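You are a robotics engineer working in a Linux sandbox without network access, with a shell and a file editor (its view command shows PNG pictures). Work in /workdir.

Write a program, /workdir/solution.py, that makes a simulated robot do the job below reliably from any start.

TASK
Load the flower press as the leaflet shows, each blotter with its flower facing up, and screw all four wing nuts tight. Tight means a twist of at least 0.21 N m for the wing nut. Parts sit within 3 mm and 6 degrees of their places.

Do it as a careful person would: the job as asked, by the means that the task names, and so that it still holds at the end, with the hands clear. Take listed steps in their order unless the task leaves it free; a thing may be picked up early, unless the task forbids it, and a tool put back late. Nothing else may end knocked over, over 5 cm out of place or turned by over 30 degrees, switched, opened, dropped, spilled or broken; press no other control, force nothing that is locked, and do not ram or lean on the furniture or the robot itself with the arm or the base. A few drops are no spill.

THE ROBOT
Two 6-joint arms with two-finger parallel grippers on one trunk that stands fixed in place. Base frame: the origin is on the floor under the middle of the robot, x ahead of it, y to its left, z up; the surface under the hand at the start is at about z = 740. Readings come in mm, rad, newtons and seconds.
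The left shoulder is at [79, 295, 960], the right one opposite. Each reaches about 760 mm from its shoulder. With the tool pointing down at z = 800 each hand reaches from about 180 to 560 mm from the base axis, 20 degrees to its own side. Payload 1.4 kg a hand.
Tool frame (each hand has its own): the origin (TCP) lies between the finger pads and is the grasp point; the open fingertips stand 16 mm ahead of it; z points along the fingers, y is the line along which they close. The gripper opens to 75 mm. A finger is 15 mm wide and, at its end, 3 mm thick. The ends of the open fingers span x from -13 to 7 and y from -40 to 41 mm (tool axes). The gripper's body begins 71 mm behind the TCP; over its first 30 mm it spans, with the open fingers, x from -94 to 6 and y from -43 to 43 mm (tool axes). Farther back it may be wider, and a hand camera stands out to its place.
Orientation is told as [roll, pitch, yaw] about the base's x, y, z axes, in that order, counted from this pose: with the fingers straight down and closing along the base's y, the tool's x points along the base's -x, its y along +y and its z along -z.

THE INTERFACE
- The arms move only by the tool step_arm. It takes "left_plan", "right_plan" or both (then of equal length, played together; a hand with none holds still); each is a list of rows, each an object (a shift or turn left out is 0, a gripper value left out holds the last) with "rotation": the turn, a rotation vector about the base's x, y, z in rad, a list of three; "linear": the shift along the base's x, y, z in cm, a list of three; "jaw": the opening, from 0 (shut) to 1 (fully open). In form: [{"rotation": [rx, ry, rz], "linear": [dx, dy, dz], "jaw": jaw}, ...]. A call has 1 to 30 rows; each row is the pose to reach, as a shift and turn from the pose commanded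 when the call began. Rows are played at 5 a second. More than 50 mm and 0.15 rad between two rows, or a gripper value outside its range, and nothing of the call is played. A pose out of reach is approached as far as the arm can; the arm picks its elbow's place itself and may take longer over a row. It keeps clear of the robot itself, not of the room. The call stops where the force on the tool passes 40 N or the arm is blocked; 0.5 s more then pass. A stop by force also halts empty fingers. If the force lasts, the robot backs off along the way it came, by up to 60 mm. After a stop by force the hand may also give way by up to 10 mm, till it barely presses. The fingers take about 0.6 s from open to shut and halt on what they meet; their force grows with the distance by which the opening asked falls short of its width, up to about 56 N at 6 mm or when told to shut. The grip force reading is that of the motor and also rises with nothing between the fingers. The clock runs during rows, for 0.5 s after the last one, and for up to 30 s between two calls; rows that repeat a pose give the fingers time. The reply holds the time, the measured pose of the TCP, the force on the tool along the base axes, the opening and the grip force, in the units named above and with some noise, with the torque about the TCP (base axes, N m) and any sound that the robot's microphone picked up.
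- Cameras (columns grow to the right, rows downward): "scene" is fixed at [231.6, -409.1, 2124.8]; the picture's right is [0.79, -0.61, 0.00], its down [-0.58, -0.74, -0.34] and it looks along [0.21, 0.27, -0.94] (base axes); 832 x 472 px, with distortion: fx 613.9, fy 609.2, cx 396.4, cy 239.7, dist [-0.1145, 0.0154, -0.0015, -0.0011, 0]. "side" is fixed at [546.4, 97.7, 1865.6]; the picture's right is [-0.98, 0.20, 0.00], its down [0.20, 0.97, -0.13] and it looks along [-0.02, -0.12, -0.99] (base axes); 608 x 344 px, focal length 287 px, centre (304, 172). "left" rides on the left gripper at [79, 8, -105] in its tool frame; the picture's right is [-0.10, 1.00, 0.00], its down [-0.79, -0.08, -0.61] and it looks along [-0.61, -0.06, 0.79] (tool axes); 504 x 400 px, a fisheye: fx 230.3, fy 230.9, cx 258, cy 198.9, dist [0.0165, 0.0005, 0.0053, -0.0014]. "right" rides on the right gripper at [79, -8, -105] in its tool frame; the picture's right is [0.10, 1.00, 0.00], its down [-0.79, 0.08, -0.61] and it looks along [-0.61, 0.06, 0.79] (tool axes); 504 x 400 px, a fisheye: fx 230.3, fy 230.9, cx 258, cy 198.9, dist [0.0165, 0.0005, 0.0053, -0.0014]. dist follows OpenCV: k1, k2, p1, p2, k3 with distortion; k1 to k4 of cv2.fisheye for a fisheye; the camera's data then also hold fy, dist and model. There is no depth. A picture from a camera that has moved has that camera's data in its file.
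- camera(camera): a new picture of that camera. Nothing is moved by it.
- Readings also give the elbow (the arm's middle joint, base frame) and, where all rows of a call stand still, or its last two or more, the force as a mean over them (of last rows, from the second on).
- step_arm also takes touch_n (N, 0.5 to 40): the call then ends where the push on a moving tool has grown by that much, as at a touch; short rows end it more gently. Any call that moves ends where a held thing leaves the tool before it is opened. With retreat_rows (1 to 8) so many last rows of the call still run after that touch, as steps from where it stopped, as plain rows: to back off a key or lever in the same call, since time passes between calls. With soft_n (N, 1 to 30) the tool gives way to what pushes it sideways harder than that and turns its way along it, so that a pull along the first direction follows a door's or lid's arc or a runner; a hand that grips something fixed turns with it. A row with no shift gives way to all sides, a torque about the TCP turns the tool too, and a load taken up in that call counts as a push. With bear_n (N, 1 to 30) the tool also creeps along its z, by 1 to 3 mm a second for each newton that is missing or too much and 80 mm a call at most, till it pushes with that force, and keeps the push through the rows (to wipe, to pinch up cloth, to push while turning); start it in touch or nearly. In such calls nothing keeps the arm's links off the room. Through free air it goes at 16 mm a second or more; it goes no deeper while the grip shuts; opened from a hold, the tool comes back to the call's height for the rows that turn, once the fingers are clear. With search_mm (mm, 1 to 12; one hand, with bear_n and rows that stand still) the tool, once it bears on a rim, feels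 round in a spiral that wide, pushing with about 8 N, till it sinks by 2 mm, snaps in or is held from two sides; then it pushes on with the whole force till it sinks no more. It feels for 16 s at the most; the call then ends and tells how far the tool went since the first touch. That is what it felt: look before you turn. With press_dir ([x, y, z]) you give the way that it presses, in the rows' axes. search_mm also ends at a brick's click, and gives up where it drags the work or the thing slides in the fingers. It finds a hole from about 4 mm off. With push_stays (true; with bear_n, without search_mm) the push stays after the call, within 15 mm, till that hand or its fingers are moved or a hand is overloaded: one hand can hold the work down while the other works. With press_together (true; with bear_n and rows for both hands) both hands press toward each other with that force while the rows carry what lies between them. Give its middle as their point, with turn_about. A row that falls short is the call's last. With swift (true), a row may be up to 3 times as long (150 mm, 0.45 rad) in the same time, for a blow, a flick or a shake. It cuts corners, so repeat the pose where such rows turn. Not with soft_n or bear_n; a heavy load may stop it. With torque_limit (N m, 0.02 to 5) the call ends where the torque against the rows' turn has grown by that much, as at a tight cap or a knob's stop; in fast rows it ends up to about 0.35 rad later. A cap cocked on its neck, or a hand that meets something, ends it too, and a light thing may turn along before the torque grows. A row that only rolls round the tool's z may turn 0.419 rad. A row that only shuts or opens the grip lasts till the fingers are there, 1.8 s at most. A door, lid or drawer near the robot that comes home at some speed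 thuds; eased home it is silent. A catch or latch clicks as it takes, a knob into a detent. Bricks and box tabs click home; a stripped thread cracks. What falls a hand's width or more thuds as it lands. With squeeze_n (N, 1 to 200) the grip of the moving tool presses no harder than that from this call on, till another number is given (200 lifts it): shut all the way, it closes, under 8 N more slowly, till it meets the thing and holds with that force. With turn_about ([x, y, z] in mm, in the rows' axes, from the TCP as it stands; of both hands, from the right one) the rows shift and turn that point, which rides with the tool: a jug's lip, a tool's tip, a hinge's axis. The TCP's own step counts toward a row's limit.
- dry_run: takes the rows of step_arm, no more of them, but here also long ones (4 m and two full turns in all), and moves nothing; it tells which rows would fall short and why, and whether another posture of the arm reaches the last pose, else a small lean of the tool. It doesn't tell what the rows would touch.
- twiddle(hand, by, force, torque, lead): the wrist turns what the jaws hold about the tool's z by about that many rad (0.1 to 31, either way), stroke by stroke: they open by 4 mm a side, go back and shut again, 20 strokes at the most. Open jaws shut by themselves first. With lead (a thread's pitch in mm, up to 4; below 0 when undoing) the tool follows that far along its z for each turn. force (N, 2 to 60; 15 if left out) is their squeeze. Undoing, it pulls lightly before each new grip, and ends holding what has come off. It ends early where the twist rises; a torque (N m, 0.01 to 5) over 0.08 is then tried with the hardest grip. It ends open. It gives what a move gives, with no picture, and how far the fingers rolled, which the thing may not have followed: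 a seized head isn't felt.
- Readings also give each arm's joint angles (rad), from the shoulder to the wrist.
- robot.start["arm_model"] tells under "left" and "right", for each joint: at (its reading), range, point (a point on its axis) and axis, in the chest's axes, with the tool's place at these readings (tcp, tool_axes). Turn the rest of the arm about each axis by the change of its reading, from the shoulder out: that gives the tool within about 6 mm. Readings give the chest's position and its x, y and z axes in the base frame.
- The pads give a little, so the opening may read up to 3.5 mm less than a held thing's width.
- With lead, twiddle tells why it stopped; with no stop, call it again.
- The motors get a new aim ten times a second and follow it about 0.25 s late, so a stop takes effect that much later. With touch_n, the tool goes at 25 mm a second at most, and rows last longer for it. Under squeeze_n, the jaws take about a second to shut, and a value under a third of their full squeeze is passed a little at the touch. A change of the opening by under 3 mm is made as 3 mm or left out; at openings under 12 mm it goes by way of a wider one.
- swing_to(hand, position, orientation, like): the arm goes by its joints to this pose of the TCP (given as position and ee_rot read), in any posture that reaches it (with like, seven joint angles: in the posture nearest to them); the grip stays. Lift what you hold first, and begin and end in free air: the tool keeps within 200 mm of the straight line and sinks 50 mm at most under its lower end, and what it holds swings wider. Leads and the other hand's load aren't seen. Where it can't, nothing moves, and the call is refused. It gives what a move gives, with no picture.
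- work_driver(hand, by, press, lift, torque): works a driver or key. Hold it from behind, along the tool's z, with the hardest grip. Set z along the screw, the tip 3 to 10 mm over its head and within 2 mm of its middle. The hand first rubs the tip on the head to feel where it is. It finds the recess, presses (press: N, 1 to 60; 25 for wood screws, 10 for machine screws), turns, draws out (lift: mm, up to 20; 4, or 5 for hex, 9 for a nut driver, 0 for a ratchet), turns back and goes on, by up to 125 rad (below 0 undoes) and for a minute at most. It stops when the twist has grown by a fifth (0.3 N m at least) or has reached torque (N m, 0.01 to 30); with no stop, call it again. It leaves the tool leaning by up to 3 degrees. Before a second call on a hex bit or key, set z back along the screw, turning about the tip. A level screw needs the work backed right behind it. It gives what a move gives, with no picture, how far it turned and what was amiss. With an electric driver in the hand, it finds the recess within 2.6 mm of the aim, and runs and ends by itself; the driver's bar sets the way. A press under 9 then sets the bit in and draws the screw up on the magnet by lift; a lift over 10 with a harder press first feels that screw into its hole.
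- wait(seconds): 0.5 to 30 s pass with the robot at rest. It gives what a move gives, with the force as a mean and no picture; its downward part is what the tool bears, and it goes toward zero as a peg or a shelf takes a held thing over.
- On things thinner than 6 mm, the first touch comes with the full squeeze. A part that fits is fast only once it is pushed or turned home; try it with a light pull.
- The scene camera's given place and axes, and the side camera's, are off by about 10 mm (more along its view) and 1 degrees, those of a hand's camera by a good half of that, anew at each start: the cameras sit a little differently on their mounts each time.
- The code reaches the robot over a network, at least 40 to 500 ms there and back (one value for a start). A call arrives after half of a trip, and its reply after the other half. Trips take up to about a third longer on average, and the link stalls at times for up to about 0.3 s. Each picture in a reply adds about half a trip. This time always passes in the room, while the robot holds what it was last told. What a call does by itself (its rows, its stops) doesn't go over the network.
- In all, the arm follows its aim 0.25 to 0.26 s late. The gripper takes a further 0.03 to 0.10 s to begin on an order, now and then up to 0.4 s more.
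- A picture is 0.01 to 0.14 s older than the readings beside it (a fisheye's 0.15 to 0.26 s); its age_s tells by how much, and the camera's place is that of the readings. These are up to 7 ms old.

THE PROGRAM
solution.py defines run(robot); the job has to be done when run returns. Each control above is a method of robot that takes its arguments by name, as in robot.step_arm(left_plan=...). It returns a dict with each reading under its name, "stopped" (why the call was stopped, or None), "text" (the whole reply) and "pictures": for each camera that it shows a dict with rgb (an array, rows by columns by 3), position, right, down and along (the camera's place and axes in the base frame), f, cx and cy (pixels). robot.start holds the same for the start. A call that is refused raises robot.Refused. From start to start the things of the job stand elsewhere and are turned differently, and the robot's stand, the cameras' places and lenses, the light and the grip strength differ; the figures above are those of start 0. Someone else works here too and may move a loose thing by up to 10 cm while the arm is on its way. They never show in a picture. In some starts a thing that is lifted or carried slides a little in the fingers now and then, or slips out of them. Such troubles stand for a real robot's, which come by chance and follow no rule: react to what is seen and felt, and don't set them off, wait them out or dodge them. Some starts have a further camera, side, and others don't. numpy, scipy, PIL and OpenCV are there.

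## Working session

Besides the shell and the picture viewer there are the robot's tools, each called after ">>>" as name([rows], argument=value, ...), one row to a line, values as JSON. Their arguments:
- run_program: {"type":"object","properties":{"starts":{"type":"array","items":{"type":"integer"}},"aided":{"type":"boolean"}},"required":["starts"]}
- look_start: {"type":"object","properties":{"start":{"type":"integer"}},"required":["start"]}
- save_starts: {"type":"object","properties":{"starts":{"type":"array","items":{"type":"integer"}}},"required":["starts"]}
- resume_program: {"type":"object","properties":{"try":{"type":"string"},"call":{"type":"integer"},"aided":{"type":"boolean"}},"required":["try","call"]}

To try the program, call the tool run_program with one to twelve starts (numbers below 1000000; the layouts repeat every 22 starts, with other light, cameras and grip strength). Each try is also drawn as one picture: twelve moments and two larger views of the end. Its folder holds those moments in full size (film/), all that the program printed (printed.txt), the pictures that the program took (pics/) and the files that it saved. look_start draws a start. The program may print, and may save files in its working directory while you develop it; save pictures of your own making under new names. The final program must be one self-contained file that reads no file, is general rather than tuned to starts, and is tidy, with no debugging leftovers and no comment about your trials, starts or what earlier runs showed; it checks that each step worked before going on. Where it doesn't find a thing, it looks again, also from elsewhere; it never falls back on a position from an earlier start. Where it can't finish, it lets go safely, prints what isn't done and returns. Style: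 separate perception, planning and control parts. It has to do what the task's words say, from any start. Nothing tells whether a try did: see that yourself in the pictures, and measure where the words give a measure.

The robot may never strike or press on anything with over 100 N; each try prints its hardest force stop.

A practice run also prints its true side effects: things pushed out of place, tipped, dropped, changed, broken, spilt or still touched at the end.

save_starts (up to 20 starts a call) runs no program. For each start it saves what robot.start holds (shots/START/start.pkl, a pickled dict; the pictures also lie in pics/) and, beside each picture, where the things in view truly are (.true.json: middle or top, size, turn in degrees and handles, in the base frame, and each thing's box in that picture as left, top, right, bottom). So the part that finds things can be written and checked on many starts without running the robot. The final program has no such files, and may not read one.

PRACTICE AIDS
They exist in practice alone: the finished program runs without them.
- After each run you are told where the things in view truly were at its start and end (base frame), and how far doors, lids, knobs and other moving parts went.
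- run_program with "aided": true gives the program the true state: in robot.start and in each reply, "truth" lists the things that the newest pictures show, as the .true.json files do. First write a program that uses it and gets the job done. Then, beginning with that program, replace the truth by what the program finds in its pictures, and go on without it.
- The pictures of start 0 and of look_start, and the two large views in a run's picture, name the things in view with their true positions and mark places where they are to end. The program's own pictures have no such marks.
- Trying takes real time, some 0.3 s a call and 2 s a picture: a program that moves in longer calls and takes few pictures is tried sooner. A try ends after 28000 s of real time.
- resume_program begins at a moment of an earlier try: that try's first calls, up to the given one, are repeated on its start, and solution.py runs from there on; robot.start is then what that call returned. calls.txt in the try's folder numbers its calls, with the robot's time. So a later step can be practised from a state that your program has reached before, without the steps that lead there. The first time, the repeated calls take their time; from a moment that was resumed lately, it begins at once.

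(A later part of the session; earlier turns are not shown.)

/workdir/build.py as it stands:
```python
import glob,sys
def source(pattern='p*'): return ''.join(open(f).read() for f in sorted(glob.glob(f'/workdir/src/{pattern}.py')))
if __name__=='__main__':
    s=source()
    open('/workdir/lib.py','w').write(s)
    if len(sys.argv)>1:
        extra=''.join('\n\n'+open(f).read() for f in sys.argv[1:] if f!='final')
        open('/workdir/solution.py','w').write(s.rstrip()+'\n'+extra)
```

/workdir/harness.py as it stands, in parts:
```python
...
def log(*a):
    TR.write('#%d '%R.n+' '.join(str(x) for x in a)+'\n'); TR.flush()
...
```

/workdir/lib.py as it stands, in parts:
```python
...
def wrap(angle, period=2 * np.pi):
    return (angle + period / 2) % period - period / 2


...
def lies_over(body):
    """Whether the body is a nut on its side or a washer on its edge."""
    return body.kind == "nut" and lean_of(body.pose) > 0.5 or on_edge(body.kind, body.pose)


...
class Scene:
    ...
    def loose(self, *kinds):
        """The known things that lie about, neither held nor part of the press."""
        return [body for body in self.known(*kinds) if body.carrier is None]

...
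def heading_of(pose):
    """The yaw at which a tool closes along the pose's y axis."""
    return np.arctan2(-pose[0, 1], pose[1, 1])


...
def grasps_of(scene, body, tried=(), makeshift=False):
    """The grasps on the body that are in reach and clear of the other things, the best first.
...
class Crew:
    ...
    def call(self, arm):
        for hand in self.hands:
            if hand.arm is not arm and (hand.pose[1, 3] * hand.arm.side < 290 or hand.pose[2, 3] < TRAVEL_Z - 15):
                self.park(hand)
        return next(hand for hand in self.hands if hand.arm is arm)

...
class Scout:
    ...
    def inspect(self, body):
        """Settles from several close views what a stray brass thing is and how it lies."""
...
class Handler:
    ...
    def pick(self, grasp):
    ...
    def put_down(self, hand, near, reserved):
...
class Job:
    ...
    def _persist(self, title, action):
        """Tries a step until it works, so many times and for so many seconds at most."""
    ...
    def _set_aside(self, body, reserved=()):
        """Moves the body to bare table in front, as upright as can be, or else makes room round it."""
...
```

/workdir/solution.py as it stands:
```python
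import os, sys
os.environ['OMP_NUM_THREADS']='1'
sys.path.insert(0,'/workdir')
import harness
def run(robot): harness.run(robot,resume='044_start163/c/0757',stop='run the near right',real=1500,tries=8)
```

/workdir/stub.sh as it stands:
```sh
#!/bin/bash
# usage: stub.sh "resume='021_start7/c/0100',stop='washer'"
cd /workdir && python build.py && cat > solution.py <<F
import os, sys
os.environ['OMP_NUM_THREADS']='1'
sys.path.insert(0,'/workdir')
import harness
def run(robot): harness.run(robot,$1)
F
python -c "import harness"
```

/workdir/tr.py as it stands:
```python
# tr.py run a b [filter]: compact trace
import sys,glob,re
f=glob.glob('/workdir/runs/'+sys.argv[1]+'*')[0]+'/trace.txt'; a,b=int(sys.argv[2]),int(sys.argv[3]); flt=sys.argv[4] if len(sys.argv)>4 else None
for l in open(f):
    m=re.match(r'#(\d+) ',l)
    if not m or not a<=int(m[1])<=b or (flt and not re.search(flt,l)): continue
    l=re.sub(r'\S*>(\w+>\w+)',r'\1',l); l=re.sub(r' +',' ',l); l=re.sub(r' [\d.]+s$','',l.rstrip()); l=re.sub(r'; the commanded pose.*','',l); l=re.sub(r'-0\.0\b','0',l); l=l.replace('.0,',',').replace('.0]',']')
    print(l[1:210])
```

```bash
cd /workdir && cat src/p4_planning.py
```

```text
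# ======================================================================================
# Planning: where parts belong, how to take them, where to put them, and the ways there
# ======================================================================================

TRAVEL_Z = 865.0
# Where the base is worked on: before both hands, or farther from the trunk if it has to stay on one side.
WORK_X, ONE_SIDED_WORK_X = 345.0, 366.0
LEAST_ROOM, LEAST_TURNING_RANGE = 0.03, 2.0
PITCHES = np.arange(-0.54, 0.67, 0.06)
FORWARD_PITCHES = PITCHES[PITCHES > -0.01]
# From where the gripper's body to where its camera would meet the table.
RIGHTING_PITCHES = np.linspace(-0.6, 0.98, 19)
TIPPING_LEAN, WINGS_DOWN_LEAN = 0.72, 1.85
GRASP_DEPTH = {"washer": 5.0, "nut": 7.5}
PUSH_OPENING = 6.0
# How far the hand may trail its command while it drags the base.
DRAG_LAG = 20.0
SQUEEZE = {"felt": 7.0, "washer": 15.0, "nut": 15.0}
FIRM_SQUEEZE = {"washer": 25.0, "nut": 45.0}


def leaflet_steps():
    """The parts in the leaflet's order, each with its seat in the base's frame."""
    steps, top = [], BASE_HEIGHT
    for layer in LAYERS:
        steps += [(kind, level_pose(0, y, top + underside(kind), 0)) for kind, y in zip(layer, (STUD_Y, -STUD_Y))]
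        top += THICKNESS[layer[0]]
    for kind in BRASS:
        steps += [(kind, level_pose(*stud_tip(*stud)[:2], top + underside(kind), 0)) for stud in STUDS]
        top += THICKNESS["washer"]
    return steps


def heading_of(pose):
    """The yaw at which a tool closes along the pose's y axis."""
    return np.arctan2(-pose[0, 1], pose[1, 1])


def unrest(pose):
    """How badly a part comes to rest if it is let go in this pose.

    Below 1 it comes to stand. A nut that doesn't is best laid on its wing tips, as it can't roll there.
    """
    lean = lean_of(pose)
    return lean if lean < TIPPING_LEAN else 1 + abs(lean - NUT_REST_LEANS[-1]) / 2 + abs(pose[2, 1]) / 2


def aloft(arm, pose):
    """The pose lifted to the height for travel, and set as much more upright as the arm needs it there."""
    options = []
    for share in np.linspace(0, 1, 6):
        eased = swung(pose, pose[:3, 3], share * np.cross(UP, pose[:3, 2]))
        hull = apply(eased, arm.HULL)
        by_beam = hull[hull[:, 0] < arm.BEAM_X + 40, 2]
        options.append(raised(eased, max(0.0, TRAVEL_Z - pose[2, 3], *(arm.BEAM_Z + 20 - by_beam))))
        if arm.room(options[-1]) > LEAST_ROOM:
            break
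    return max(options, key=arm.room)


def route(arm, goal):
    """Poses that take the tool to the goal: directly if it is near, else up, across by the joints and down."""
    twist = twist_between(arm.pose, goal)
    if np.linalg.norm(twist[:2]) < 20 and np.linalg.norm(twist[3:]) < 0.25:
        return [goal]
    first, last = (arm.angles_for(aloft(arm, pose))[0] for pose in (arm.pose, goal))
    shares = np.linspace(0, 1, int(np.abs(last - first).max() / 0.12) + 2)
    return [aloft(arm, arm.true_pose(first + (last - first) * share)) for share in shares] + [goal]


def viewpoint(arm, point, distance, swing=0.0):
    """The most upright pose in reach that aims the tool at the point, turned aside by the swing, or None."""
    bearing = np.arctan2(*(point - arm.points[0])[1::-1])
    for pitch in FORWARD_PITCHES:
        pose = tool_pose(point, 0.6 * bearing + swing, pitch) @ make_pose(-UP * distance)
        if arm.room(pose) > LEAST_ROOM:
            return pose
    return None


def finger_points(levels, openings):
    """Points, in the tool frame, that outline the fingers at these levels and openings."""
    return np.array([[x, side * (opening / 2 + depth), level]
                     for level, back, thickness in zip(levels, *finger_at(np.array(levels)))
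                     for x in np.linspace(back, FINGER_FRONT, 5) for depth in (0, thickness)
                     for side in (-1, 1) for opening in openings])


@functools.lru_cache(maxsize=None)
def hand_points(opening, width):
    """Points on the fingertips as they close, on the fingers behind them, and on the gripper's body and camera."""
    bulk = [grid(np.linspace(-98, 6, 6), np.linspace(-43, 43, 5), -58), grid([50, 75], [-30, 0, 30], -105)]
    return (finger_points([FINGER_REACH, 13.0, 8.0, 2.0], np.linspace(opening, width, 3)),
            finger_points(np.arange(-4.0, -60.0, -6.0), [opening]), np.vstack([part.reshape(-1, 3) for part in bulk]))


def fingertip_height(pose):
    return apply(pose, [[x, 0, FINGER_REACH] for x in (FINGER_BACK[0], FINGER_FRONT)])[:, 2].min()


def lowest_point(tool, body):
    """The height of the fingertips or of the body that they hold, whichever is lower, with the tool at this pose."""
    return min(apply(tool @ body.local, body.points)[:, 2].min(), fingertip_height(tool))


def headroom(relief, pose, opening, width, within=2, shifts=np.zeros(3)):
    """How far the hand at the pose, or at each shift from it, is above all within so many mm of its fingertips."""
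    parts = [apply(pose, points) + shifts[..., None, :] for points in hand_points(round(opening), round(width))]
    return np.min([(part[..., 2] - relief.height(part, near)).min(-1) - margin
                   for part, near, margin in zip(parts, (within, within + 1, 10), (0, 1, 3))], axis=0)


class Grasp:
    """A pinch on a body, told relative to it so that it follows the estimate.

    The pads close along the body's y turned by the heading, and take a plate so far along from its middle.
    Pads that close along the axis of a nut or washer that lies over take the upper half of its hub.
    """

    def __init__(self, arm, body, heading, pitch, along=0.0, slack=0.0):
        self.arm, self.body, self.heading, self.pitch = arm, body, heading, pitch
        self.along, self.slack = along, slack
        self.by_hub = lies_over(body) and abs(np.sin(heading)) > 0.7
        self.depth = 5.0 if self.by_hub else GRASP_DEPTH.get(body.kind) or underside(body.kind) + 3.5
        self.ahead, self.lift, self.grounded, self.firmness = 0.0, 0.0, False, 0.0
        self.follow()

    def follow(self):
        """Takes in the body's present pose, and gives the tool's."""
        if self.body.kind in PLATES:
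            self.line = self.body.pose @ level_pose(self.along, 0, 0, self.heading)
            self.contacts = apply(self.line, [[0, side * PLATE_WIDTH / 2, 0] for side in (-1, 1)])
        else:
            rotation = turn(UP * (heading_of(self.body.pose) + self.heading))
            points = apply(self.body.pose, self.body.parts[0] if self.by_hub else self.body.points)
            points = points[points[:, 2] > points[:, 2].max() - 5.5] if self.by_hub else points
            reaches = [side * points @ rotation[:, 1] for side in (-1, 1)]
            self.contacts = np.array([points[reach > reach.max() - 0.6].mean(0) for reach in reaches])
            self.line = make_pose(self.contacts.mean(0), rotation)
        self.width = (self.contacts[1] - self.contacts[0]) @ self.line[:3, 1]
        self.forward = unit(np.cross(self.line[:3, 1], UP))
        self.deepest = self.line @ tool_pose(np.zeros(3), 0, self.pitch) @ make_pose(UP * (self.depth - FINGER_REACH))
        return self.pose

    @property
    def opening(self):
        return self.width + self.slack

    @property
    def tolerance(self):
        """How far the tool may be off along each axis. A washer topples off its rest if one pad pushes it sideways."""
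        along = min(self.slack / 5, 1.8 if self.body.kind in PLATES else 1.3)
        return np.array([along, 0.7 if self.body.kind == "washer" else along, along])

    @property
    def pose(self):
        return shifted(self.deepest, self.ahead * self.forward + self.lift * UP)

    def skew(self):
        """How far the pads are from lying square on the body."""
        if self.by_hub:
            return 1.5 * abs(self.forward @ self.body.pose[:3, 2])
        return abs((self.contacts[1] - self.contacts[0]) @ self.forward) / self.width

    def _holds(self, shifts):
        """How far both contacts lie within the pads, for each shift of the tool from its deepest pose."""
        x, _, z = apply(inverse(self.deepest), self.contacts - shifts[:, None]).transpose(2, 0, 1)
        return np.min([FINGER_REACH - z, 1.5 * (FINGER_FRONT - x), 1.5 * (x - finger_at(z)[0])], axis=(0, 2))

    def go_deep(self, relief, within, aheads=np.arange(-9.0, 9.1, 1.0)):
        """Comes as deep as the things below allow, so far ahead as holds best, and gives the share that holds.

        A grasp is grounded if the fingertips come down on what the body lies on, which makes their height sure.
        """
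        shifts = np.outer(aheads, self.forward)
        shifts[:, 2] = np.maximum(-headroom(relief, self.deepest, self.opening, self.width, within, shifts), 0)
        holds = np.array([self._holds(shifts + error * self.forward) for error in (0.0, -1.3, 1.3)])
        best = (np.minimum(holds.min(0), 4.0) - 0.04 * np.abs(aheads)).argmax()
        self.ahead, self.lift = aheads[best], shifts[best, 2]
        lowest = apply(self.body.pose, self.body.points)[:, 2].min()
        self.grounded = self.lift > 0 and fingertip_height(self.pose) < lowest + 2.0
        return np.clip(holds[0, best] * (2.0 if self.grounded else 1.0) / min(self.depth, 6.0), 0, 1)

    def promise(self):
        """How well the grasp serves to stand a lying nut up, at once or by laying it down anew.

        Wing tips that lie on the table are a sure hold, and the hub is one while they don't.
        """
        local = inverse(self.pose) @ self.body.pose
        left = min(unrest(tool_pose(np.zeros(3), 0, pitch) @ local) for pitch in RIGHTING_PITCHES)
        rights = left < TIPPING_LEAN - 0.1
        if self.by_hub != (lean_of(self.body.pose) > WINGS_DOWN_LEAN):
            return 0.9 * rights
        return -0.2 if rights or self.by_hub else -0.5

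    def suits(self, opening):
        """Whether the fingers' opening shows that they have the body between them, and nothing else."""
        if self.by_hub:
            return 6.0 < opening < 13.0 if self.body.kind == "nut" else opening < 4.0
        return self.width * (0.65 if self.body.kind == "felt" else 0.8) < opening < self.width + 4


def likes(pose, others):
    """How many of the other poses are much like this one."""
    return sum(np.linalg.norm(twist_between(other, pose) / spread(25, 25, 0.4, 0.5)) < 1 for other in others)


def grasps_of(scene, body, tried=(), makeshift=False):
    """The grasps on the body that are in reach and clear of the other things, the best first.

    Tried are tool poses that haven't led to a part being put on; grasps like them come later.
    Makeshift grasps reach farther, but only serve to bring the body nearer.
    """
    relief, scored, lying = scene.relief(body), [], lies_over(body)
    headings = ALL_ROUND if lying or body.kind == "washer" else (0.0, np.pi)
    alongs = (0.0, -14.0, 14.0, -28.0, 28.0, -42.0, 42.0) if body.kind in PLATES else (0.0,)
    pitches = RIGHTING_PITCHES[:-3] if lying else PITCHES[::2] if body.kind == "washer" else PITCHES
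    if makeshift:
        headings, pitches = ALL_ROUND if body.kind in BRASS else headings, RIGHTING_PITCHES
    for arm, heading, pitch, along in itertools.product(scene.arms.values(), headings, pitches, alongs):
        grasp = Grasp(arm, body, heading, pitch, along)
        room = arm.room(grasp.pose) if grasp.skew() < 0.6 else 0.0
        if room < LEAST_ROOM or arm.room(raised(grasp.pose, 60)) < LEAST_ROOM / 2:
            continue
        merit = 2 * min(room, 0.12) - 0.006 * abs(along) - 0.6 * grasp.skew() - 0.05 * abs(heading_of(grasp.pose))
        merit += (grasp.promise() - 0.1 * abs(pitch) if lying else -0.5 * abs(pitch)) - 0.4 * likes(grasp.pose, tried)
        for slack in (13.0, 7.0):
            grasp = Grasp(arm, body, heading, pitch, along, slack)
            roomy, grasp.firmness = grasp.go_deep(relief, 4), grasp.go_deep(relief, 2)
            if grasp.firmness > 0.15 and arm.room(grasp.pose) > LEAST_ROOM / 2:
                own_side = 1e-4 * body.position[1] * arm.side
                scored.append((merit + 0.6 * (roomy + grasp.firmness) + 0.03 * slack + own_side, grasp))
    return [grasp for _, grasp in sorted(scored, key=lambda pair: -pair[0])]


def ways_out(relief, points, farthest_x):
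    """Free level shifts that take the points to where there is more room, each after its merit, the best first."""
    shifts, ground = [], points[:, 2].min()
    for angle, length in itertools.product(np.arange(16) * np.pi / 8, (12.0, 24.0, 48.0, 96.0)):
        way = turn(UP * angle)[:, 0]
        track = points + np.arange(4.0, length + 1, 4.0)[:, None, None] * way
        if (relief.height(track) < track[..., 2] + 2.5).all() and track[-1, :, 0].max() < farthest_x:
            room = sum((relief.height(track[-1], within) < ground + 2.5).all() for within in (3, 6, 9, 15))
            shifts.append((room - length * (2 + way[0]) / 150, way * length))
    return sorted(shifts, key=lambda pair: -pair[0])


def plan_push(scene, body, tried):
    """An arm, poses along which its fingertips sweep a hemmed-in part free, and the part's shift, or None."""
    others, everything, points = scene.relief(body), scene.relief(), apply(body.pose, body.points)
    short_of_leaflet = max(tray.position[0] for tray in scene.known("tray")) + TRAY_X + 40
    middle, pushes, shifts = points.mean(0), [], ways_out(others, points, short_of_leaflet)[:24]
    yaws, pitches = np.linspace(-1, 1, 5), FORWARD_PITCHES[1::2]
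    for (merit, shift), arm, yaw, pitch in itertools.product(shifts, scene.arms.values(), yaws, pitches):
        way, length = unit(shift), np.linalg.norm(shift)
        tool = tool_pose(middle + way * ((points - middle) @ way).min(), yaw, pitch) @ make_pose(-UP * FINGER_REACH)
        poses = [shifted(tool, way * along) for along in np.linspace(-12, length - 3, 3 + int(length / 10))]
        if arm.room(poses[0], poses[-1]) < LEAST_ROOM:
            continue
        lifts = [-headroom(others if index else everything, pose, PUSH_OPENING, PUSH_OPENING)
                 for index, pose in enumerate(poses)]
        poses = [raised(pose, max(lifts[index:])) for index, pose in enumerate(poses)]
        bite = (points[:, 2].max() - fingertip_height(poses[1])) / np.ptp(points[:, 2])
        drags_tray = length > 30 and fingertip_height(poses[1]) > TABLE_Z + 3
        if bite > 0.2 and not drags_tray:
            ease = 2 * min(bite, 0.7) - pitch - 0.2 * abs(yaw) - 1.5 * likes(poses[0], tried)
            pushes.append((merit + ease, arm, poses, shift))
    return max(pushes, key=lambda push: push[0])[1:] if pushes else None


def lying_on(scene, body):
    """The loose plates that rest on the body."""
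    points = apply(body.pose, grid(*(np.arange(low + 2, high - 1, 2) for low, high in body.boxes[0].T[:2]), 0))
    return [other for other in scene.loose(*PLATES) if other is not body and other.position[2] > body.position[2] + 1
            and (Relief([other]).height(points) > body.position[2]).mean() > 0.03]


def plan_loading(scene, body, seat, tried):
    """A grasp with which one hand brings the body to the seat, and the seat turned to suit it, or None."""
    if lies_over(body) or lying_on(scene, body):
        return None
    base = scene.base.pose
    yaws = [np.pi * round(wrap(yaw_of(body.pose) - yaw_of(base)) / np.pi)] if body.kind in PLATES else ALL_ROUND
    seats = [seat @ level_pose(0, 0, 0, yaw) for yaw in yaws]
    for grasp in grasps_of(scene, body, tried)[:150]:
        tools = [base @ turned @ inverse(body.pose) @ grasp.pose for turned in seats]
        rooms = np.array([grasp.arm.room(tool, raised(tool, 60)) for tool in tools])
        if rooms.max() > LEAST_ROOM:
            ease = np.minimum(rooms, 0.2) - 0.03 * np.abs([heading_of(tool) for tool in tools]) - (rooms <= LEAST_ROOM)
            return grasp, seats[ease.argmax()]
    return None


def can_be_righted(scene, relief, pose):
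    """Whether a nut that lies in this pose, or nearly, can be taken so that one pitch of the hand stands it up."""
    yaws = np.arctan2(pose[1, 2], pose[0, 2]) + np.array([-0.25, 0.0, 0.25])
    tools = [tool_pose(apply(pose, UP * WING_TIP_Z), yaw, RIGHTING_PITCHES[0]) @ make_pose(-UP * 12) for yaw in yaws]
    tools = [raised(tool, TABLE_Z + 0.5 - fingertip_height(tool)) for tool in tools]
    return (abs(yaws[1]) < 1.6 and all(headroom(relief, tool, 44, 31) > -1 for tool in tools)
            and any(arm.room(*tools, raised(tools[1], 60)) > 2 * LEAST_ROOM for arm in scene.arms.values()))


def plan_putting_down(scene, arm, body, near, reserved, tried):
    """A tool pose that sets the held body on bare table near a point, as upright as can be; None if there is none.

    Reserved are poses of the base that have to stay free.
    """
    others = [other for other in scene.inventory if other is not body]
    relief = Relief(others, [(pose, scene.base) for pose in reserved])
    nearest_x = max(tray.position[0] for tray in scene.known("tray")) - (300 if body.kind in PLATES else 275)
    spots = grid(np.arange(230, 460, 15.0), np.arange(-420, 421, 15.0), TABLE_Z).reshape(-1, 3)
    spots = spots[np.argsort(np.linalg.norm(spots[:, :2] - near, axis=1))]
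    yaws, pitches = np.arange(-9, 10) * np.pi / 12, RIGHTING_PITCHES if body.kind == "nut" else PITCHES
    tilts = (0.0, -0.55, 0.55) if body.kind in BRASS and abs(body.local[1, 2]) > 0.7 else (0.0,)
    tools = [tool_pose(np.zeros(3), *angles) for angles in itertools.product(yaws, pitches, tilts)]

    def awkwardness(tool):
        pose = tool @ body.local
        turned = 0.3 * abs(yaw_of(pose)) if body.kind in PLATES else 0.04 * abs(heading_of(tool))
        return unrest(pose) + turned + 0.1 * abs(tool[2, 0])

    second_best = None
    for tool in sorted(tools, key=awkwardness)[:240]:
        pose = tool @ body.local
        tool = shifted(tool, np.r_[-pose[:2, 3], 0.1 - lowest_point(tool, body)])
        places = spots[:, None] + apply(tool @ body.local, body.edges[0].points)
        free = (relief.gap(places).min(1) > (22 if body.kind in PLATES else 45)) & (places[..., 0].min(1) > nearest_x)
        for goal in (shifted(tool, spot) for spot in spots[free][:120:5]):
            if (arm.room(goal, raised(goal, 50)) > LEAST_ROOM and not likes(goal, tried)
                    and headroom(relief, goal, arm.opening + 12, arm.opening) > -2.5):
                if unrest(pose) < 1 or body.kind != "nut" or can_be_righted(scene, relief, goal @ body.local):
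                    return goal
                second_best = goal if second_best is None else second_best
    return second_best


def base_outline(pose):
    return apply(pose, Edges.rectangle(BASE_LENGTH / 2, BASE_WIDTH / 2, 0, "wood").points)


def base_route(scene, work_x=WORK_X):
    """Poses along which the base slides out from between the trays to where the hands reach its studs from above."""
    trays, poses = Relief(scene.known("tray")), [scene.base.pose]

    def cost(pose):
        return 0.05 * abs(pose[1, 3]) + 25 * abs(yaw_of(pose)) - min(trays.gap(base_outline(pose)).min(), 16)

    for _ in range(60):
        (x, y), yaw = poses[-1][:2, 3], yaw_of(poses[-1])
        options = [level_pose(x + np.clip(work_x - x, -12, 12), y + shift, TABLE_Z, yaw + swing)
                   for shift in (0, -3, 3, -8, 8) for swing in (0, -0.02, 0.02)]
        best = min(options, key=cost)
        if np.allclose(best, poses[-1]):
            break
        poses.append(best)
    return base_route(scene, ONE_SIDED_WORK_X) if work_x == WORK_X and abs(poses[-1][1, 3]) > 70 else poses


def in_the_way(scene, poses):
    """The loose parts that the base would meet along these poses, or hem in at the last of them."""
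    swept, last = (Relief([], [(pose, scene.base) for pose in part]) for part in (poses, poses[-1:]))
    return [body for body in scene.loose(*PLATES, *BRASS)
            if swept.gap_to(body) < 4 or lies_over(body) and len(poses) > 6 and last.gap_to(body) < 30]


def way_back(scene, poses):
    """The base's poses in reverse but for the first, as far as each can be shifted clear of the other things."""
    others = scene.relief(*scene.riding_on(scene.base))
    shifts = sorted(grid(np.arange(-24, 1, 4.0), np.arange(-24, 25, 4.0), 0).reshape(-1, 3), key=np.linalg.norm)
    for pose in poses[:0:-1]:
        clear = [shift for shift in shifts if others.gap(base_outline(pose) + shift).min() > 4]
        if not clear:
            return
        yield shifted(pose, clear[0])


def plan_base_grip(scene, poses):
    """An arm, its tool's pose in the base's frame, and the openings to enter and to hold with; None if there is none.

    The fingers spread between the two near studs, or between the boards once these are on.
    """
    parts = scene.riding_on(scene.base)
    top = max([BASE_HEIGHT] + [body.local[2, 3] + underside(body.kind) for body in parts if body.kind in PLATES])
    if sum(body.kind == "board" for body in parts) == 2:
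        point, inward, openings = [-20.0, 0, top], [3.0, 0, -7.0], (20.0, 38.0)
    else:
        point, inward, openings = [-HOLE_X, 0, STUD_TOP], [7.0, 0, min(6.0, STUD_TOP - top - 22)], (50.0, FULL_OPENING)
    overshoot = np.clip(poses[-1][:3, 3] - poses[0][:3, 3], -DRAG_LAG, DRAG_LAG)
    places = [raised(poses[0], 60), *poses[::3], poses[-1], shifted(poses[-1], overshoot), raised(poses[-1], 60)]
    for pitch, arm in itertools.product(FORWARD_PITCHES, scene.arms_near(scene.base.position)):
        local = tool_pose(point, 0, pitch) @ make_pose(inward)
        if arm.room(*(place @ local for place in places)) > LEAST_ROOM:
            return arm, local, openings
    return None


def turning_range(arm, point):
    """The lowest and the highest yaw between which the upright tool turns about the point."""
    yaws = np.arange(-3.1, 3.11, 0.05)
    runs, _ = ndimage.label([arm.room(tool_pose(point, yaw)) > 0.02 for yaw in yaws])
    longest = yaws[runs == np.bincount(runs, runs > 0).argmax()]
    return (longest[0], longest[-1]) if runs.any() else (0.0, 0.0)


def first_yaw(nut, offset, high):
    """The highest yaw in range at which the pads close at this angle to the nut's wings, or nearly."""
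    return high - max((high + 0.15 - yaw_of(nut.pose) - offset) % np.pi - 0.15, 0.0)


def plan_turning(scene, nut, offset):
    """The arm that best turns the nut with its pads at this angle to the wings, and its lowest and highest yaw.

    By the wing tips it makes half turn after half turn, and across the hub a single stroke.
    """
    def merit(plan):
        arm, low, high = plan
        stroke = min(first_yaw(nut, offset, high) - low, 1.2) if offset else min(high - low, 3.5)
        return stroke - 0.001 * abs(arm.points[0, 1] - nut.position[1]) - 2 * (high - low < LEAST_TURNING_RANGE)

    tip = apply(scene.base.pose, stud_tip(*np.sign(nut.local[1::-1, 3])))
    return max(((arm, *turning_range(arm, tip)) for arm in scene.arms.values()), key=merit)
```

```bash
cd /workdir && sed -n 100,160p src/p6_skills.py; cat src/p1_model.py
```

```text
class Handler:
    """Picks parts up, threads them onto the studs or puts them down, and slides the base."""

    def __init__(self, scout):
        self.scout, self.finder, self.scene, self.crew = scout, scout.finder, scout.scene, scout.crew
        self.tried = []

    def _see(self, hand, *bodies, seek=()):
        """Looks, once more if need be, and insists that the bodies are where they are thought to be."""
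        for _ in range(2):
            hand.look(seek)
            doubtful = [body for body in bodies if not self.finder.borne_out(body)]
            if not doubtful:
                return
        if doubtful[0].carrier is None:
            self.scene.lose(doubtful[0])
        raise Setback(f"the {doubtful[0].kind} isn't where it should be")

    def pick(self, grasp):
        hand, body, planned = self.crew.call(grasp.arm), grasp.body, grasp.pose
        self.tried.append(planned)
        self.finder.inspected.pop(body, None)

        def follow(distance, angle):
            """Moves the grasp along with the body's estimate, unless that has changed by more than this."""
            earlier = grasp.pose
            shift, swing = np.linalg.norm(twist_between(earlier, grasp.follow()).reshape(2, 3), axis=1)
            if shift > distance or swing > angle or hand.arm.room(grasp.pose) < 0:
                raise Setback(f"the {body.kind} lies otherwise than planned for")
            if grasp.go_deep(self.scene.relief(body), 1, [grasp.ahead]) < 0.04:
                raise Setback(f"there is no room to take the {body.kind}")
            return grasp.pose

        tolerance = grasp.tolerance
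        hand.travel(raised(planned, 60), opening=grasp.opening)
        self._see(hand, body, seek=INVENTORY)
        hand.descend(raised(follow(25, 0.45), 30), 10.0)
        self._see(hand, body)
        hand.settle(raised(follow(10, 0.3), 14), 2 * tolerance.max())
        for _ in range(3):
            hand.settle(grasp.pose, tolerance, touch=grasp.grounded)
            hand.look()
            miss = hand.miss(follow(6, 0.35), grasp.grounded)
            if np.all(miss < 1.4 * tolerance):
                break
        if miss.max() > 3.5:
            raise Setback(f"the fingers don't get round the {body.kind}")
        hand.set_opening(0, SQUEEZE.get(body.kind, 10.0))
        if not grasp.suits(hand.arm.opening):
            hand.set_opening(grasp.opening)
            hand.rise()
            self.scene.loosen(body, spread(3, 0.2, 0.002, 0.1))
            if body.kind in BRASS:
                self.scout.inspect(body)
            raise Setback(f"the fingers didn't get hold of the {body.kind}")
        self._take(hand, grasp)
        hand.glide([raised(hand.commanded, height) for height in (0, 0, 12, 32)], [1.0, 1.0, 3.0, 10.0])
        if body.kind in BRASS and not lies_over(body):
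            hand.set_opening(0, FIRM_SQUEEZE[body.kind])
        if lies_over(body):
# ======================================================================================
# The kit and the hand: shapes, colours and the leaflet's recipe
# ======================================================================================

# The layers from the bottom up, for the left and for the right stack.
LAYERS = (("felt", "felt"), ("pink", "blue"), ("felt", "felt"), ("yellow", "purple"), ("board", "board"))
BLOTTERS = ("yellow", "pink", "purple", "blue")
PLATES = ("felt", "board") + BLOTTERS
BRASS = ("washer", "nut")
INVENTORY = ("tray", "tray", "base") + sum(LAYERS, ()) + BRASS * 4

TABLE_Z, TABLE_BEFORE_TRAY = 740.0, 340.0
PLATE_LENGTH, PLATE_WIDTH, HOLE_X, HOLE_RADIUS = 140.0, 46.0, 58.0, 3.6
THICKNESS = {"felt": 6.0, "board": 12.0, "yellow": 4.0, "pink": 4.0, "purple": 4.0, "blue": 4.0, "washer": 2.0}
BASE_LENGTH, BASE_WIDTH, BASE_HEIGHT = 160.0, 150.0, 22.0
STUD_Y, STUD_RADIUS, STUD_TOP = 44.0, 2.9, 68.0
WASHER_RADIUS, WASHER_BORE = 9.0, 3.5
HUB_RADIUS, HUB_HEIGHT, NUT_BORE, WING_THICKNESS, WING_TIP_Z = 6.4, 8.0, 3.0, 2.8, 4.0
WING_OUTLINE = np.array([(5.5, -5.5), (10.5, -3.5), (14.3, 0.0), (15.5, 4.0), (14.7, 8.0), (9.2, 8.0), (5.5, 1.5)])
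NUT_REST_LEANS = (0.0, 1.57, 2.13)
TRAY_X, TRAY_Y, TRAY_RIM, TRAY_FLOOR, TRAY_HEIGHT, TRAY_REST = 80.0, 187.5, 5.0, 5.0, 9.0, 13.0
# The table stands between two walls. The arms go so far beyond a tray's middle, or the robot's until that is known.
ROOM_PAST_TRAY, LEAST_SIDE_ROOM = 272.0, 440.0
SMALL_PARTS_Y, PLATE_SEATS_Y, RISER_X = -162.5, -107.5 + 66.0 * np.arange(5), 35.0
PEGS_X = {"washer": (-20.0, 20.0), "nut": (-60.0, 60.0)}

# Colours as multiples of the table's, which cancels the light and the camera's cast.
COLOURS = {"felt": (0.70, 0.80, 1.02), "board": (0.67, 0.54, 0.51), "yellow": (1.10, 1.17, 0.99),
           "pink": (1.05, 0.96, 1.33), "purple": (0.86, 0.86, 1.47), "blue": (0.78, 1.04, 1.57),
           "wood": (1.05, 1.01, 0.99), "lining": (0.27, 0.38, 0.42), "steel": (0.66, 0.72, 0.89),
           "hub": (0.72, 0.56, 0.30), "finger": (0.22, 0.24, 0.27)}

# A finger at levels along the tool's z: x of its back, and its thickness. Its front is flat.
FINGER_Z = np.array([16.0, 13.0, 8.0, 0.0, -10.0, -20.0, -30.0, -40.0, -50.0, -60.0, -70.0])
FINGER_BACK = np.array([-5.8, -8.3, -13.1, -19.2, -25.4, -31.9, -38.2, -45.9, -52.0, -58.0, -64.0])
FINGER_THICKNESS = np.array([2.6, 3.3, 4.1, 5.5, 7.2, 11.1, 15.3, 19.5, 23.5, 25.4, 26.0])
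FINGER_FRONT, FINGER_TIP, FULL_OPENING = 6.8, 16.0, 75.0
# The fingertips touch a little beyond the end of the outline that the camera sees.
FINGER_REACH = 18.3


def finger_at(levels):
    """The x of a finger's back, and its thickness, at these levels."""
    return tuple(np.interp(-levels, -FINGER_Z, values) for values in (FINGER_BACK, FINGER_THICKNESS))


def hand_boxes(opening):
    """Boxes, in the tool frame, that enclose the fingers and the gripper's body."""
    boxes = [box((-94, 7), (-52, 52), (-160, -68))]
    for side, level in itertools.product((-1, 1), range(len(FINGER_Z) - 1)):
        inner = side * opening / 2
        boxes.append(box((FINGER_BACK[level + 1], FINGER_FRONT), (inner, inner + side * FINGER_THICKNESS[level + 1]),
                         FINGER_Z[level:level + 2]))
    return np.array(boxes)


class Edges:
    """Points on the borders of level faces, each with the way out of its face."""

    def __init__(self, points, outward, colour, needs_wall=False):
        self.points, self.outward = np.asarray(points, float), np.asarray(outward, float)
        self.colour, self.needs_wall = colour, needs_wall

    @classmethod
    def rectangle(cls, half_x, half_y, z, colour, sense=1, step=4.0, **options):
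        points, outward = [], []
        for axis, (reach, span) in enumerate([(half_x, half_y), (half_y, half_x)]):
            for side, along in itertools.product((-1, 1), np.linspace(2.5 - span, span - 2.5, int(2 * span / step))):
                points.append([side * reach, along, z] if axis == 0 else [along, side * reach, z])
                outward.append(np.eye(3)[axis] * side * sense)
        return cls(points, outward, colour, **options)

    @classmethod
    def circle(cls, x, z, radius, colour, sense=1, count=12):
        angles = np.arange(count) * 2 * np.pi / count
        ring = np.stack([np.cos(angles), np.sin(angles), 0 * angles], 1)
        return cls(ring * radius + [x, 0, z], ring * sense, colour)


def stud_tip(stack, end):
    """Tip of a stud in the base's frame; stack is +1 for the left one, end +1 for the far one."""
    return np.array([end * HOLE_X, stack * STUD_Y, STUD_TOP])


STUDS = ((1, 1), (1, -1), (-1, 1), (-1, -1))


def cylinder(radius, low, high):
    return np.vstack([Edges.circle(0, z, radius, "brass", count=24).points for z in (low, high)])


# The corners of the brass things' convex parts. A nut's origin is the top of its hub; its wings lie along y.
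BRASS_PARTS = {"washer": [cylinder(WASHER_RADIUS, -THICKNESS["washer"] / 2, THICKNESS["washer"] / 2)],
               "nut": [cylinder(HUB_RADIUS, -HUB_HEIGHT, 0.0)]
               + [np.array([[face * WING_THICKNESS / 2, side * y, z] for face in (-1, 1) for y, z in WING_OUTLINE])
                  for side in (-1, 1)]}


def underside(kind):
    """How far a part reaches below its origin."""
    return HUB_HEIGHT if kind == "nut" else THICKNESS[kind] / 2


def holes_of(kind):
    """Where the studs enter a part, in its own frame."""
    return np.array([[x, 0, -underside(kind)] for x in ((-HOLE_X, HOLE_X) if kind in PLATES else (0,))])


def shape_of(kind):
    """Boxes and edges of a thing. Trays and the base have their origin on the table, plates in the middle."""
    if kind == "tray":
        x, y, z = TRAY_X + TRAY_RIM, TRAY_Y + TRAY_RIM, (0, TRAY_HEIGHT)
        boxes = [box((-x, x), (-y, y), (0, TRAY_FLOOR))]
        boxes += [box((s * TRAY_X, s * x), (-y, y), z) for s in (-1, 1)]
        boxes += [box((-x, x), (s * TRAY_Y, s * y), z) for s in (-1, 1)]
        posts = [(peg, SMALL_PARTS_Y, 1.5, 1.5, TRAY_REST - 2) for peg in PEGS_X["nut"]]
        posts += [(peg, SMALL_PARTS_Y, 12, 3, TRAY_REST) for peg in PEGS_X["washer"]]
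        posts += [(s * RISER_X, seat, 4, 13, TRAY_REST) for s in (-1, 1) for seat in PLATE_SEATS_Y]
        boxes += [box((a - da, a + da), (b - db, b + db), (0, top)) for a, b, da, db, top in posts]
        edges = [Edges.rectangle(TRAY_X, TRAY_Y, TRAY_HEIGHT, "wood", -1, 7.0),
                 Edges.rectangle(x, y, TRAY_HEIGHT, "wood", 1, 7.0, needs_wall=True)]
    elif kind == "base":
        x, y = BASE_LENGTH / 2, BASE_WIDTH / 2
        boxes = [box((-x, x), (-y, y), (0, BASE_HEIGHT))]
        boxes += [box(tip[0] + np.array([-2, 2]), tip[1] + np.array([-2, 2]), (BASE_HEIGHT, STUD_TOP))
                  for tip in itertools.starmap(stud_tip, STUDS)]
        edges = [Edges.rectangle(x, y, BASE_HEIGHT, "wood")]
    elif kind == "washer":
        z = underside(kind)
        boxes = [box((-7.5, 7.5), (-4.5, 4.5), (-z, z)), box((-4.5, 4.5), (-7.5, 7.5), (-z, z))]
        edges = [Edges.circle(0, z, WASHER_RADIUS, "brass", count=32), Edges.circle(0, z, WASHER_BORE, "brass", -1)]
    elif kind == "nut":
        boxes = [box((-5, 5), (-4, 4), (-HUB_HEIGHT, 0)), box((-4, 4), (-5, 5), (-HUB_HEIGHT, 0))]
        boxes += [box((-1.2, 1.2), (side * 8, side * 14.5), (-2, 7.5)) for side in (-1, 1)]
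        edges = [Edges.circle(0, 0, HUB_RADIUS, "hub", count=20), Edges.circle(0, 0, NUT_BORE, "hub", -1)]
    else:
        x, y, z = PLATE_LENGTH / 2, PLATE_WIDTH / 2, underside(kind)
        boxes = [box((-x, x), (-y, y), (-z, z))]
        edges = [Edges.rectangle(x, y, z, kind)]
        edges += [Edges.circle(end * HOLE_X, z, HOLE_RADIUS, kind, -1) for end in (-1, 1)]
        if kind == "board":
            edges.append(Edges.rectangle(x, y, -z, kind, needs_wall=True))
    return np.array(boxes), edges


class Body:
    """A rigid thing. Its pose is kept relative to its carrier: the table (None), the base or an arm."""

    def __init__(self, kind, block):
        self.kind, self.block = kind, block
        self.boxes, self.edges = shape_of(kind)
        self.parts = BRASS_PARTS.get(kind) or [corners(one_box) for one_box in self.boxes]
        self.points = np.vstack(self.parts)
        self.found, self.strayed, self.misses, self.freedom = False, False, 0, np.zeros(6)
        self.seen, self.support, self.squash = 0.0, 0.0, 1.0
        self.put(np.eye(4), None)

    def put(self, pose, carrier):
        self.carrier = carrier
        self.local = squared_up(inverse(carrier.pose) @ pose if carrier else pose)

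    @property
    def pose(self):
        return self.carrier.pose @ self.local if self.carrier else self.local

    @property
    def position(self):
        return self.pose[:3, 3]

    def chain(self):
        """The body and all that carries it."""
        link = self
        while link:
            yield link
            link = link.carrier

    def state(self):
        return self.local

    def restore(self, state, change):
        self.local = nudged(state, change)

    def twist_per_change(self):
        """How the body's twist in the base frame follows from a change of its state."""
        return np.kron(np.eye(2), self.carrier.pose[:3, :3] if self.carrier else np.eye(3))


def on_edge(kind, pose):
    return kind == "washer" and lean_of(pose) > 0.75


def lies_over(body):
    """Whether the body is a nut on its side or a washer on its edge."""
    return body.kind == "nut" and lean_of(body.pose) > 0.5 or on_edge(body.kind, body.pose)


class Relief:
    """A map of how high the given things stand over the table."""

    ORIGIN, SIZE = np.array([100.0, -750.0]), (700, 1500)

    def __init__(self, bodies, elsewhere=()):
        """Elsewhere are further things, each as a pose and a body that is thought to stand there."""
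        self.heights = np.full(self.SIZE, TABLE_Z, np.float32)
        things = [(body.pose, body) for body in bodies] + list(elsewhere)
        parts = [apply(pose, part) for pose, body in things for part in body.parts]
        for part in sorted(parts, key=lambda part: part[:, 2].max()):
            fill_outline(self.heights, (part[:, :2] - self.ORIGIN)[:, ::-1], float(part[:, 2].max()))
        self._widened = {0: self.heights}
        self._gaps = None

    def _at(self, image, points):
        cells = np.clip(np.round(points[..., :2] - self.ORIGIN).astype(int), 0, np.array(self.SIZE) - 1)
        return image[cells[..., 0], cells[..., 1]]

    def height(self, points, within=0):
        """The highest top within so many whole mm of each point."""
        if within not in self._widened:
            disc = cv2.getStructuringElement(cv2.MORPH_ELLIPSE, (2 * within + 1,) * 2)
            self._widened[within] = cv2.dilate(self.heights, disc)
        return self._at(self._widened[within], points)

    def gap(self, points):
        """Distance from each point to the nearest thing, below 0 inside one."""
        if self._gaps is None:
            bare = (self.heights < TABLE_Z + 1).astype(np.uint8)
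            self._gaps = cv2.distanceTransform(bare, cv2.DIST_L2, 5) - cv2.distanceTransform(1 - bare, cv2.DIST_L2, 5)
        return self._at(self._gaps, points)

    def gap_to(self, body):
        return self.gap(apply(body.pose, body.points)).min()
```

```bash
cd /workdir && cat > scr2.py <<'E'
from lib import *
def script(J,R,log):
    sc=J.scene
    def nut(): return sc.loose('nut')[0]
    for _ in range(4):
        if lies_over(nut()): J._persist('aside',lambda:J._set_aside(nut()))
    for want,pitch in ((np.pi/2,0.8),(np.pi/3,0.7),(np.pi/2,0.95)):
        def act():
            b=nut()
            gs=grasps_of(sc,b,(),makeshift=True)
            g=min(gs,key=lambda g:abs(abs(wrap(g.heading,np.pi))-want)+abs(g.pitch-pitch)+0.1*abs(heading_of(g.pose)))
            log('PICKTEST',g.heading,g.pitch,len(gs))
            J.handler.pick(g); hand=J.crew.call(g.arm)
            J.handler.put_down(hand,np.array([400.,230.]),J.base_way); J.scout.inspect(b)
        J.TRIES=2; J._persist('test',act)
E
./stub.sh "resume='044_start163/c/0757',real=900,tries=4,script=__import__('scr2').script"
```

```text
(no output)
```

>>> resume_program(try="044_start163", call=757, aided=true)

```text
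start 163: the program ran to its end; ended at 1517 s after 112 calls; force stops 0; side effects: fp board0 is still touched; picture: runs/047_start163/film.png
truly, at the start (base frame, mm): press base middle [537.0, -66.0, 774.0], turned -88.0 degrees; felt pad middle [538.0, 393.0, 756.0], turned -90.0 degrees; pink flower blotter middle [546.0, -380.0, 755.0], turned -88.0 degrees; felt pad middle [538.0, 327.0, 756.0], turned -90.0 degrees; yellow flower blotter middle [544.0, -314.0, 755.0], turned -88.0 degrees; press board middle [538.0, 129.0, 759.0], turned -90.0 degrees; felt pad middle [538.0, 261.0, 756.0], turned -90.0 degrees; blue flower blotter middle [550.0, -512.0, 755.0], turned -88.0 degrees; felt pad middle [538.0, 195.0, 756.0], turned -90.0 degrees; purple flower blotter middle [548.0, -446.0, 755.0], turned -88.0 degrees; press board middle [543.0, -248.0, 759.0], turned -88.0 degrees; brass washer middle [518.0, 74.0, 754.0], turned -90.0 degrees; brass washer middle [558.0, 74.0, 754.0], turned -90.0 degrees; brass washer middle [521.0, -194.0, 754.0], turned -88.0 degrees; brass washer middle [561.0, -193.0, 754.0], turned -88.0 degrees; wing nut middle [478.0, 74.0, 753.0], turned -90.0 degrees
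truly, at the end (base frame, mm): press base middle [325.0, -12.0, 774.0], turned -95.0 degrees; felt pad middle [322.0, -56.0, 775.0], turned -95.0 degrees; pink flower blotter middle [329.0, 31.0, 770.0], turned -95.0 degrees; felt pad middle [329.0, 32.0, 775.0], turned -95.0 degrees; yellow flower blotter middle [330.0, 33.0, 779.0], turned -95.0 degrees; press board middle [328.0, 32.0, 787.0], turned -95.0 degrees; felt pad middle [322.0, -55.0, 765.0], turned -95.0 degrees; blue flower blotter middle [322.0, -55.0, 770.0], turned -95.0 degrees; felt pad middle [329.0, 32.0, 765.0], turned -95.0 degrees; purple flower blotter middle [322.0, -56.0, 780.0], turned -95.0 degrees; press board middle [322.0, -56.0, 788.0], turned -95.0 degrees; brass washer middle [386.0, 28.0, 794.0], turned -95.0 degrees; brass washer middle [271.0, 37.0, 794.0], turned 176.0 degrees; brass washer middle [379.0, -60.0, 795.0], turned -94.0 degrees; brass washer middle [264.0, -51.0, 795.0], turned -32.0 degrees; wing nut middle [386.0, 27.0, 803.0], turned -94.0 degrees
While trying to test: the fingers don't get round the nut.
While trying to test: the fingers don't get round the nut.
While trying to test: the fingers don't get round the nut.
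stopped on purpose
calls 869 clock 1516 real 907
```

```bash
cd /workdir; python tr.py 047_start163 740 1030 'STEP|PICK|PUT|PUSH|SETBACK|INSPECT|CRASH' | head -40
```

```text
764 INSPECT nut [645,75.7,746.6] lean90 roll-1 sup0.88
764 PICK nut [645,76,747] lean90 L pitch0.63 along0 lift4.2 firm1.00 slack7 width30.0 ahead0 head-0.28 gr
778 PUT nut [333.3,210.6,750.8] lean23 roll14 pitch-0.61 yaw-0.00 tilt-0.00 low740.9 tips743.7
786 INSPECT nut [338,207.9,748] lean1 roll1 sup0.72
786 PICKTEST 1.5707963267948966 0.8044444444444446 402
786 PICK nut [338,208,748] lean1 R pitch0.80 along0 lift6.1 firm0.80 slack13 width12.5 ahead1 head1.53 gr
810 SETBACK the fingers don't get round the nut _persist>pick
813 PICKTEST 1.5707963267948966 0.8044444444444446 406
813 PICK nut [337,210,749] lean2 R pitch0.80 along0 lift5.2 firm1.00 slack13 width12.5 ahead0 head1.53 gr
836 SETBACK the fingers don't get round the nut _persist>pick
839 PICKTEST 1.3089969389957472 0.7166666666666669 406
839 PICK nut [337,210,749] lean2 R pitch0.72 along0 lift5.3 firm1.00 slack13 width12.5 ahead0 head1.27 gr
859 SETBACK the fingers don't get round the nut _persist>pick
862 PICKTEST 1.3089969389957472 0.7166666666666669 406
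862 PICK nut [337,210,749] lean2 R pitch0.72 along0 lift5.3 firm1.00 slack13 width12.5 ahead0 head1.28 gr
```

```bash
cd /workdir && python tr.py 047_start163 786 815 | cut -c1-200
```

```text
786 look l inspect>look_at | bas0.70 blu0.32 nut0.34 was0.47 nut0.41 inn0.6/0.1 A73
786 INSPECT nut [338,207.9,748] lean1 roll1 sup0.72
786 PICKTEST 1.5707963267948966 0.8044444444444446 402
786 PICK nut [338,208,748] lean1 R pitch0.80 along0 lift6.1 firm0.80 slack13 width12.5 ahead1 head1.53 gr
787 mv l 15 [305.7,373,924.6] w74.9 F [1,-0,-0] T0.03 travel>move
788 mv r 28 [351.4,183.9,805.7] w25.7 F [-0,-1,1] T-0.05 travel>move
789 look r _persist>pick | inn2.2/1.5 A83
790 mv r 6 [350,186.7,777.7] w25.7 F [-1,0,1] T0.09 pick>descend
790 desc r from 33 miss [1,-1.5,4.9,0.4,-0.1,0] used [0.1,-0.6,1.9] lag [-1,0.8,-3.1]
791 look r _persist>pick | inn1.4/2.0 A60N
792 mv r 9 [350.7,189.5,768.9] w25.7 F [-2,-4,6] T0.09 settle>descend
792 desc r from 21 miss [3.6,0.2,12.2,-0.3,-0.2,-1] used [-1,0.8,-3.1] lag [-4.6,0.8,-15.5]
793 mv r 5 [350.8,189.5,768.6] w25.7 F [-0,-1,7] T-0.05 settle>descend
793 desc r from 12 miss [3.7,0.2,11.9,-0.3,-0.3,-0.9] used [-3.1,0.8,-7] lag [-6.8,0.8,-19.2]
794 mv r 4 [350.3,189.6,768.5] w25.7 F [1,-1,8] T-0.06 settle>descend
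794 desc r from 12 miss [3.1,0.3,11.8,-0.3,-0.3,-0.8] used [-5.3,0.8,-7] lag [-8.4,0.7,-19.1]
795 mv r 4 [350,189.7,768.7] w25.7 F [1,-0,8] T-0.05 settle>descend
795 desc r from 12 miss [2.8,0.4,11.9,-0.2,-0.2,-0.6] used [-7.2,0.7,-7] lag [-10,0.6,-19.2]
796 mv r 8 [350,190.2,767.3] w25.7 F [-3,-7,14] T-0.13 settle>descend
796 desc r from 29 miss [2.8,0.9,27.5,-0.2,-0.1,-0.5] used [-8,0.6,-7] lag [-10.6,0.2,-35]
797 mv r 4 [349.9,190.1,767.4] w25.7 F [-2,-4,15] T-0.12 settle>descend
797 desc r from 27 miss [2.7,0.8,27.6,-0.2,-0.1,-0.5] used [-8,0.4,-7] lag [-10.5,0,-35.1]
798 mv r 4 [349.6,190.1,767.3] w25.7 F [-2,-4,14] T-0.22 settle>descend
798 desc r from 28 miss [2.4,0.8,27.4,-0.3,-0.1,-0.4] used [-8,0.1,-7] lag [-10.2,-0.2,-35]
799 mv r 4 [349.8,190.2,767.6] w25.7 F [-2,-3,15] T-0.19 settle>descend
799 desc r from 27 miss [2.5,0.9,27.8,-0.1,-0.2,-0.4] used [-8,-0.1,-7] lag [-10.4,-0.5,-35.3]
800 look r _persist>pick | inn1.1/0.1 A64
801 mv r 4 [349.2,190,767.9] w25.7 F [-2,-3,15] T-0.20 settle>descend
801 desc r from 28 miss [2.4,1,28.6,-0.2,0.2,-0.2] used [-8,-0.3,-7] lag [-10.5,-0.7,-36.2]
802 mv r 4 [349.3,190.1,768.4] w25.7 F [-1,-1,15] T-0.10 settle>descend
802 desc r from 29 miss [2.4,1,29.2,0.1,0.1,-0.3] used [-8,-0.5,-7] lag [-10.2,-1.1,-36.8]
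803 mv r 4 [349.3,190.1,768.4] w25.7 F [0,-2,14] T-0.06 settle>descend
803 desc r from 29 miss [2.4,1,29.2,0.1,0.1,-0.3] used [-8,-0.9,-7] lag [-10.2,-1.5,-36.7]
804 mv r 4 [349.3,190.1,768.4] w25.7 F [-1,-2,14] T-0.05 settle>descend
804 desc r from 29 miss [2.4,1,29.2,0.1,0.1,-0.3] used [-8,-1.2,-7] lag [-10.2,-1.8,-36.7]
805 look r _persist>pick | inn0.5/0.3 A62
806 mv r 4 [349.7,189.9,768.6] w25.7 F [-1,-2,15] T-0.15 settle>descend
806 desc r from 29 miss [3.1,0.7,29.4,0.2,-0.1,-0.4] used [-8,-1.6,-7] lag [-11.1,-1.8,-36.8]
807 mv r 4 [349.7,189.9,768.6] w25.7 F [-1,-2,15] T-0.05 settle>descend
807 desc r from 29 miss [3.1,0.7,29.4,0.2,-0.1,-0.4] used [-8,-1.7,-7] lag [-10.9,-2.1,-36.7]
808 mv r 4 [349.6,190,768.5] w25.7 F [-2,-4,14] T-0.13 settle>descend
808 desc r from 29 miss [3.1,0.7,29.3,0.2,-0.1,-0.4] used [-8,-1.9,-7] lag [-10.8,-2.4,-36.6]
809 mv r 4 [349.6,190,768.5] w25.7 F [-4,-4,14] T-0.12 settle>descend
809 desc r from 29 miss [3.1,0.7,29.3,0.2,-0.1,-0.4] used [-8,-2.2,-7] lag [-10.9,-2.6,-36.6]
810 look r _persist>pick | inn0.2/0.1 A64
810 SETBACK the fingers don't get round the nut _persist>pick
811 mv r 7 [351.6,188.7,770.7] w25.7 F [0,-1,2] T-0.02 free_hands>_withdraw
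812 mv r 2 [350.8,189.1,770.9] w35.5 F [-0,-2,2] T0.05 _withdraw>set_opening
813 mv r 10 [350.5,186.5,846.7] w35.5 F [-0,0,-1] T-0.02 rise>move
813 PICKTEST 1.5707963267948966 0.8044444444444446 406
813 PICK nut [337,210,749] lean2 R pitch0.80 along0 lift5.2 firm1.00 slack13 width12.5 ahead0 head1.53 gr
814 mv r 5 [348.8,186.1,806.3] w25.7 F [1,0,0] T-0.04 travel>move
815 look r _persist>pick | inn0.2/0.3 A83
```

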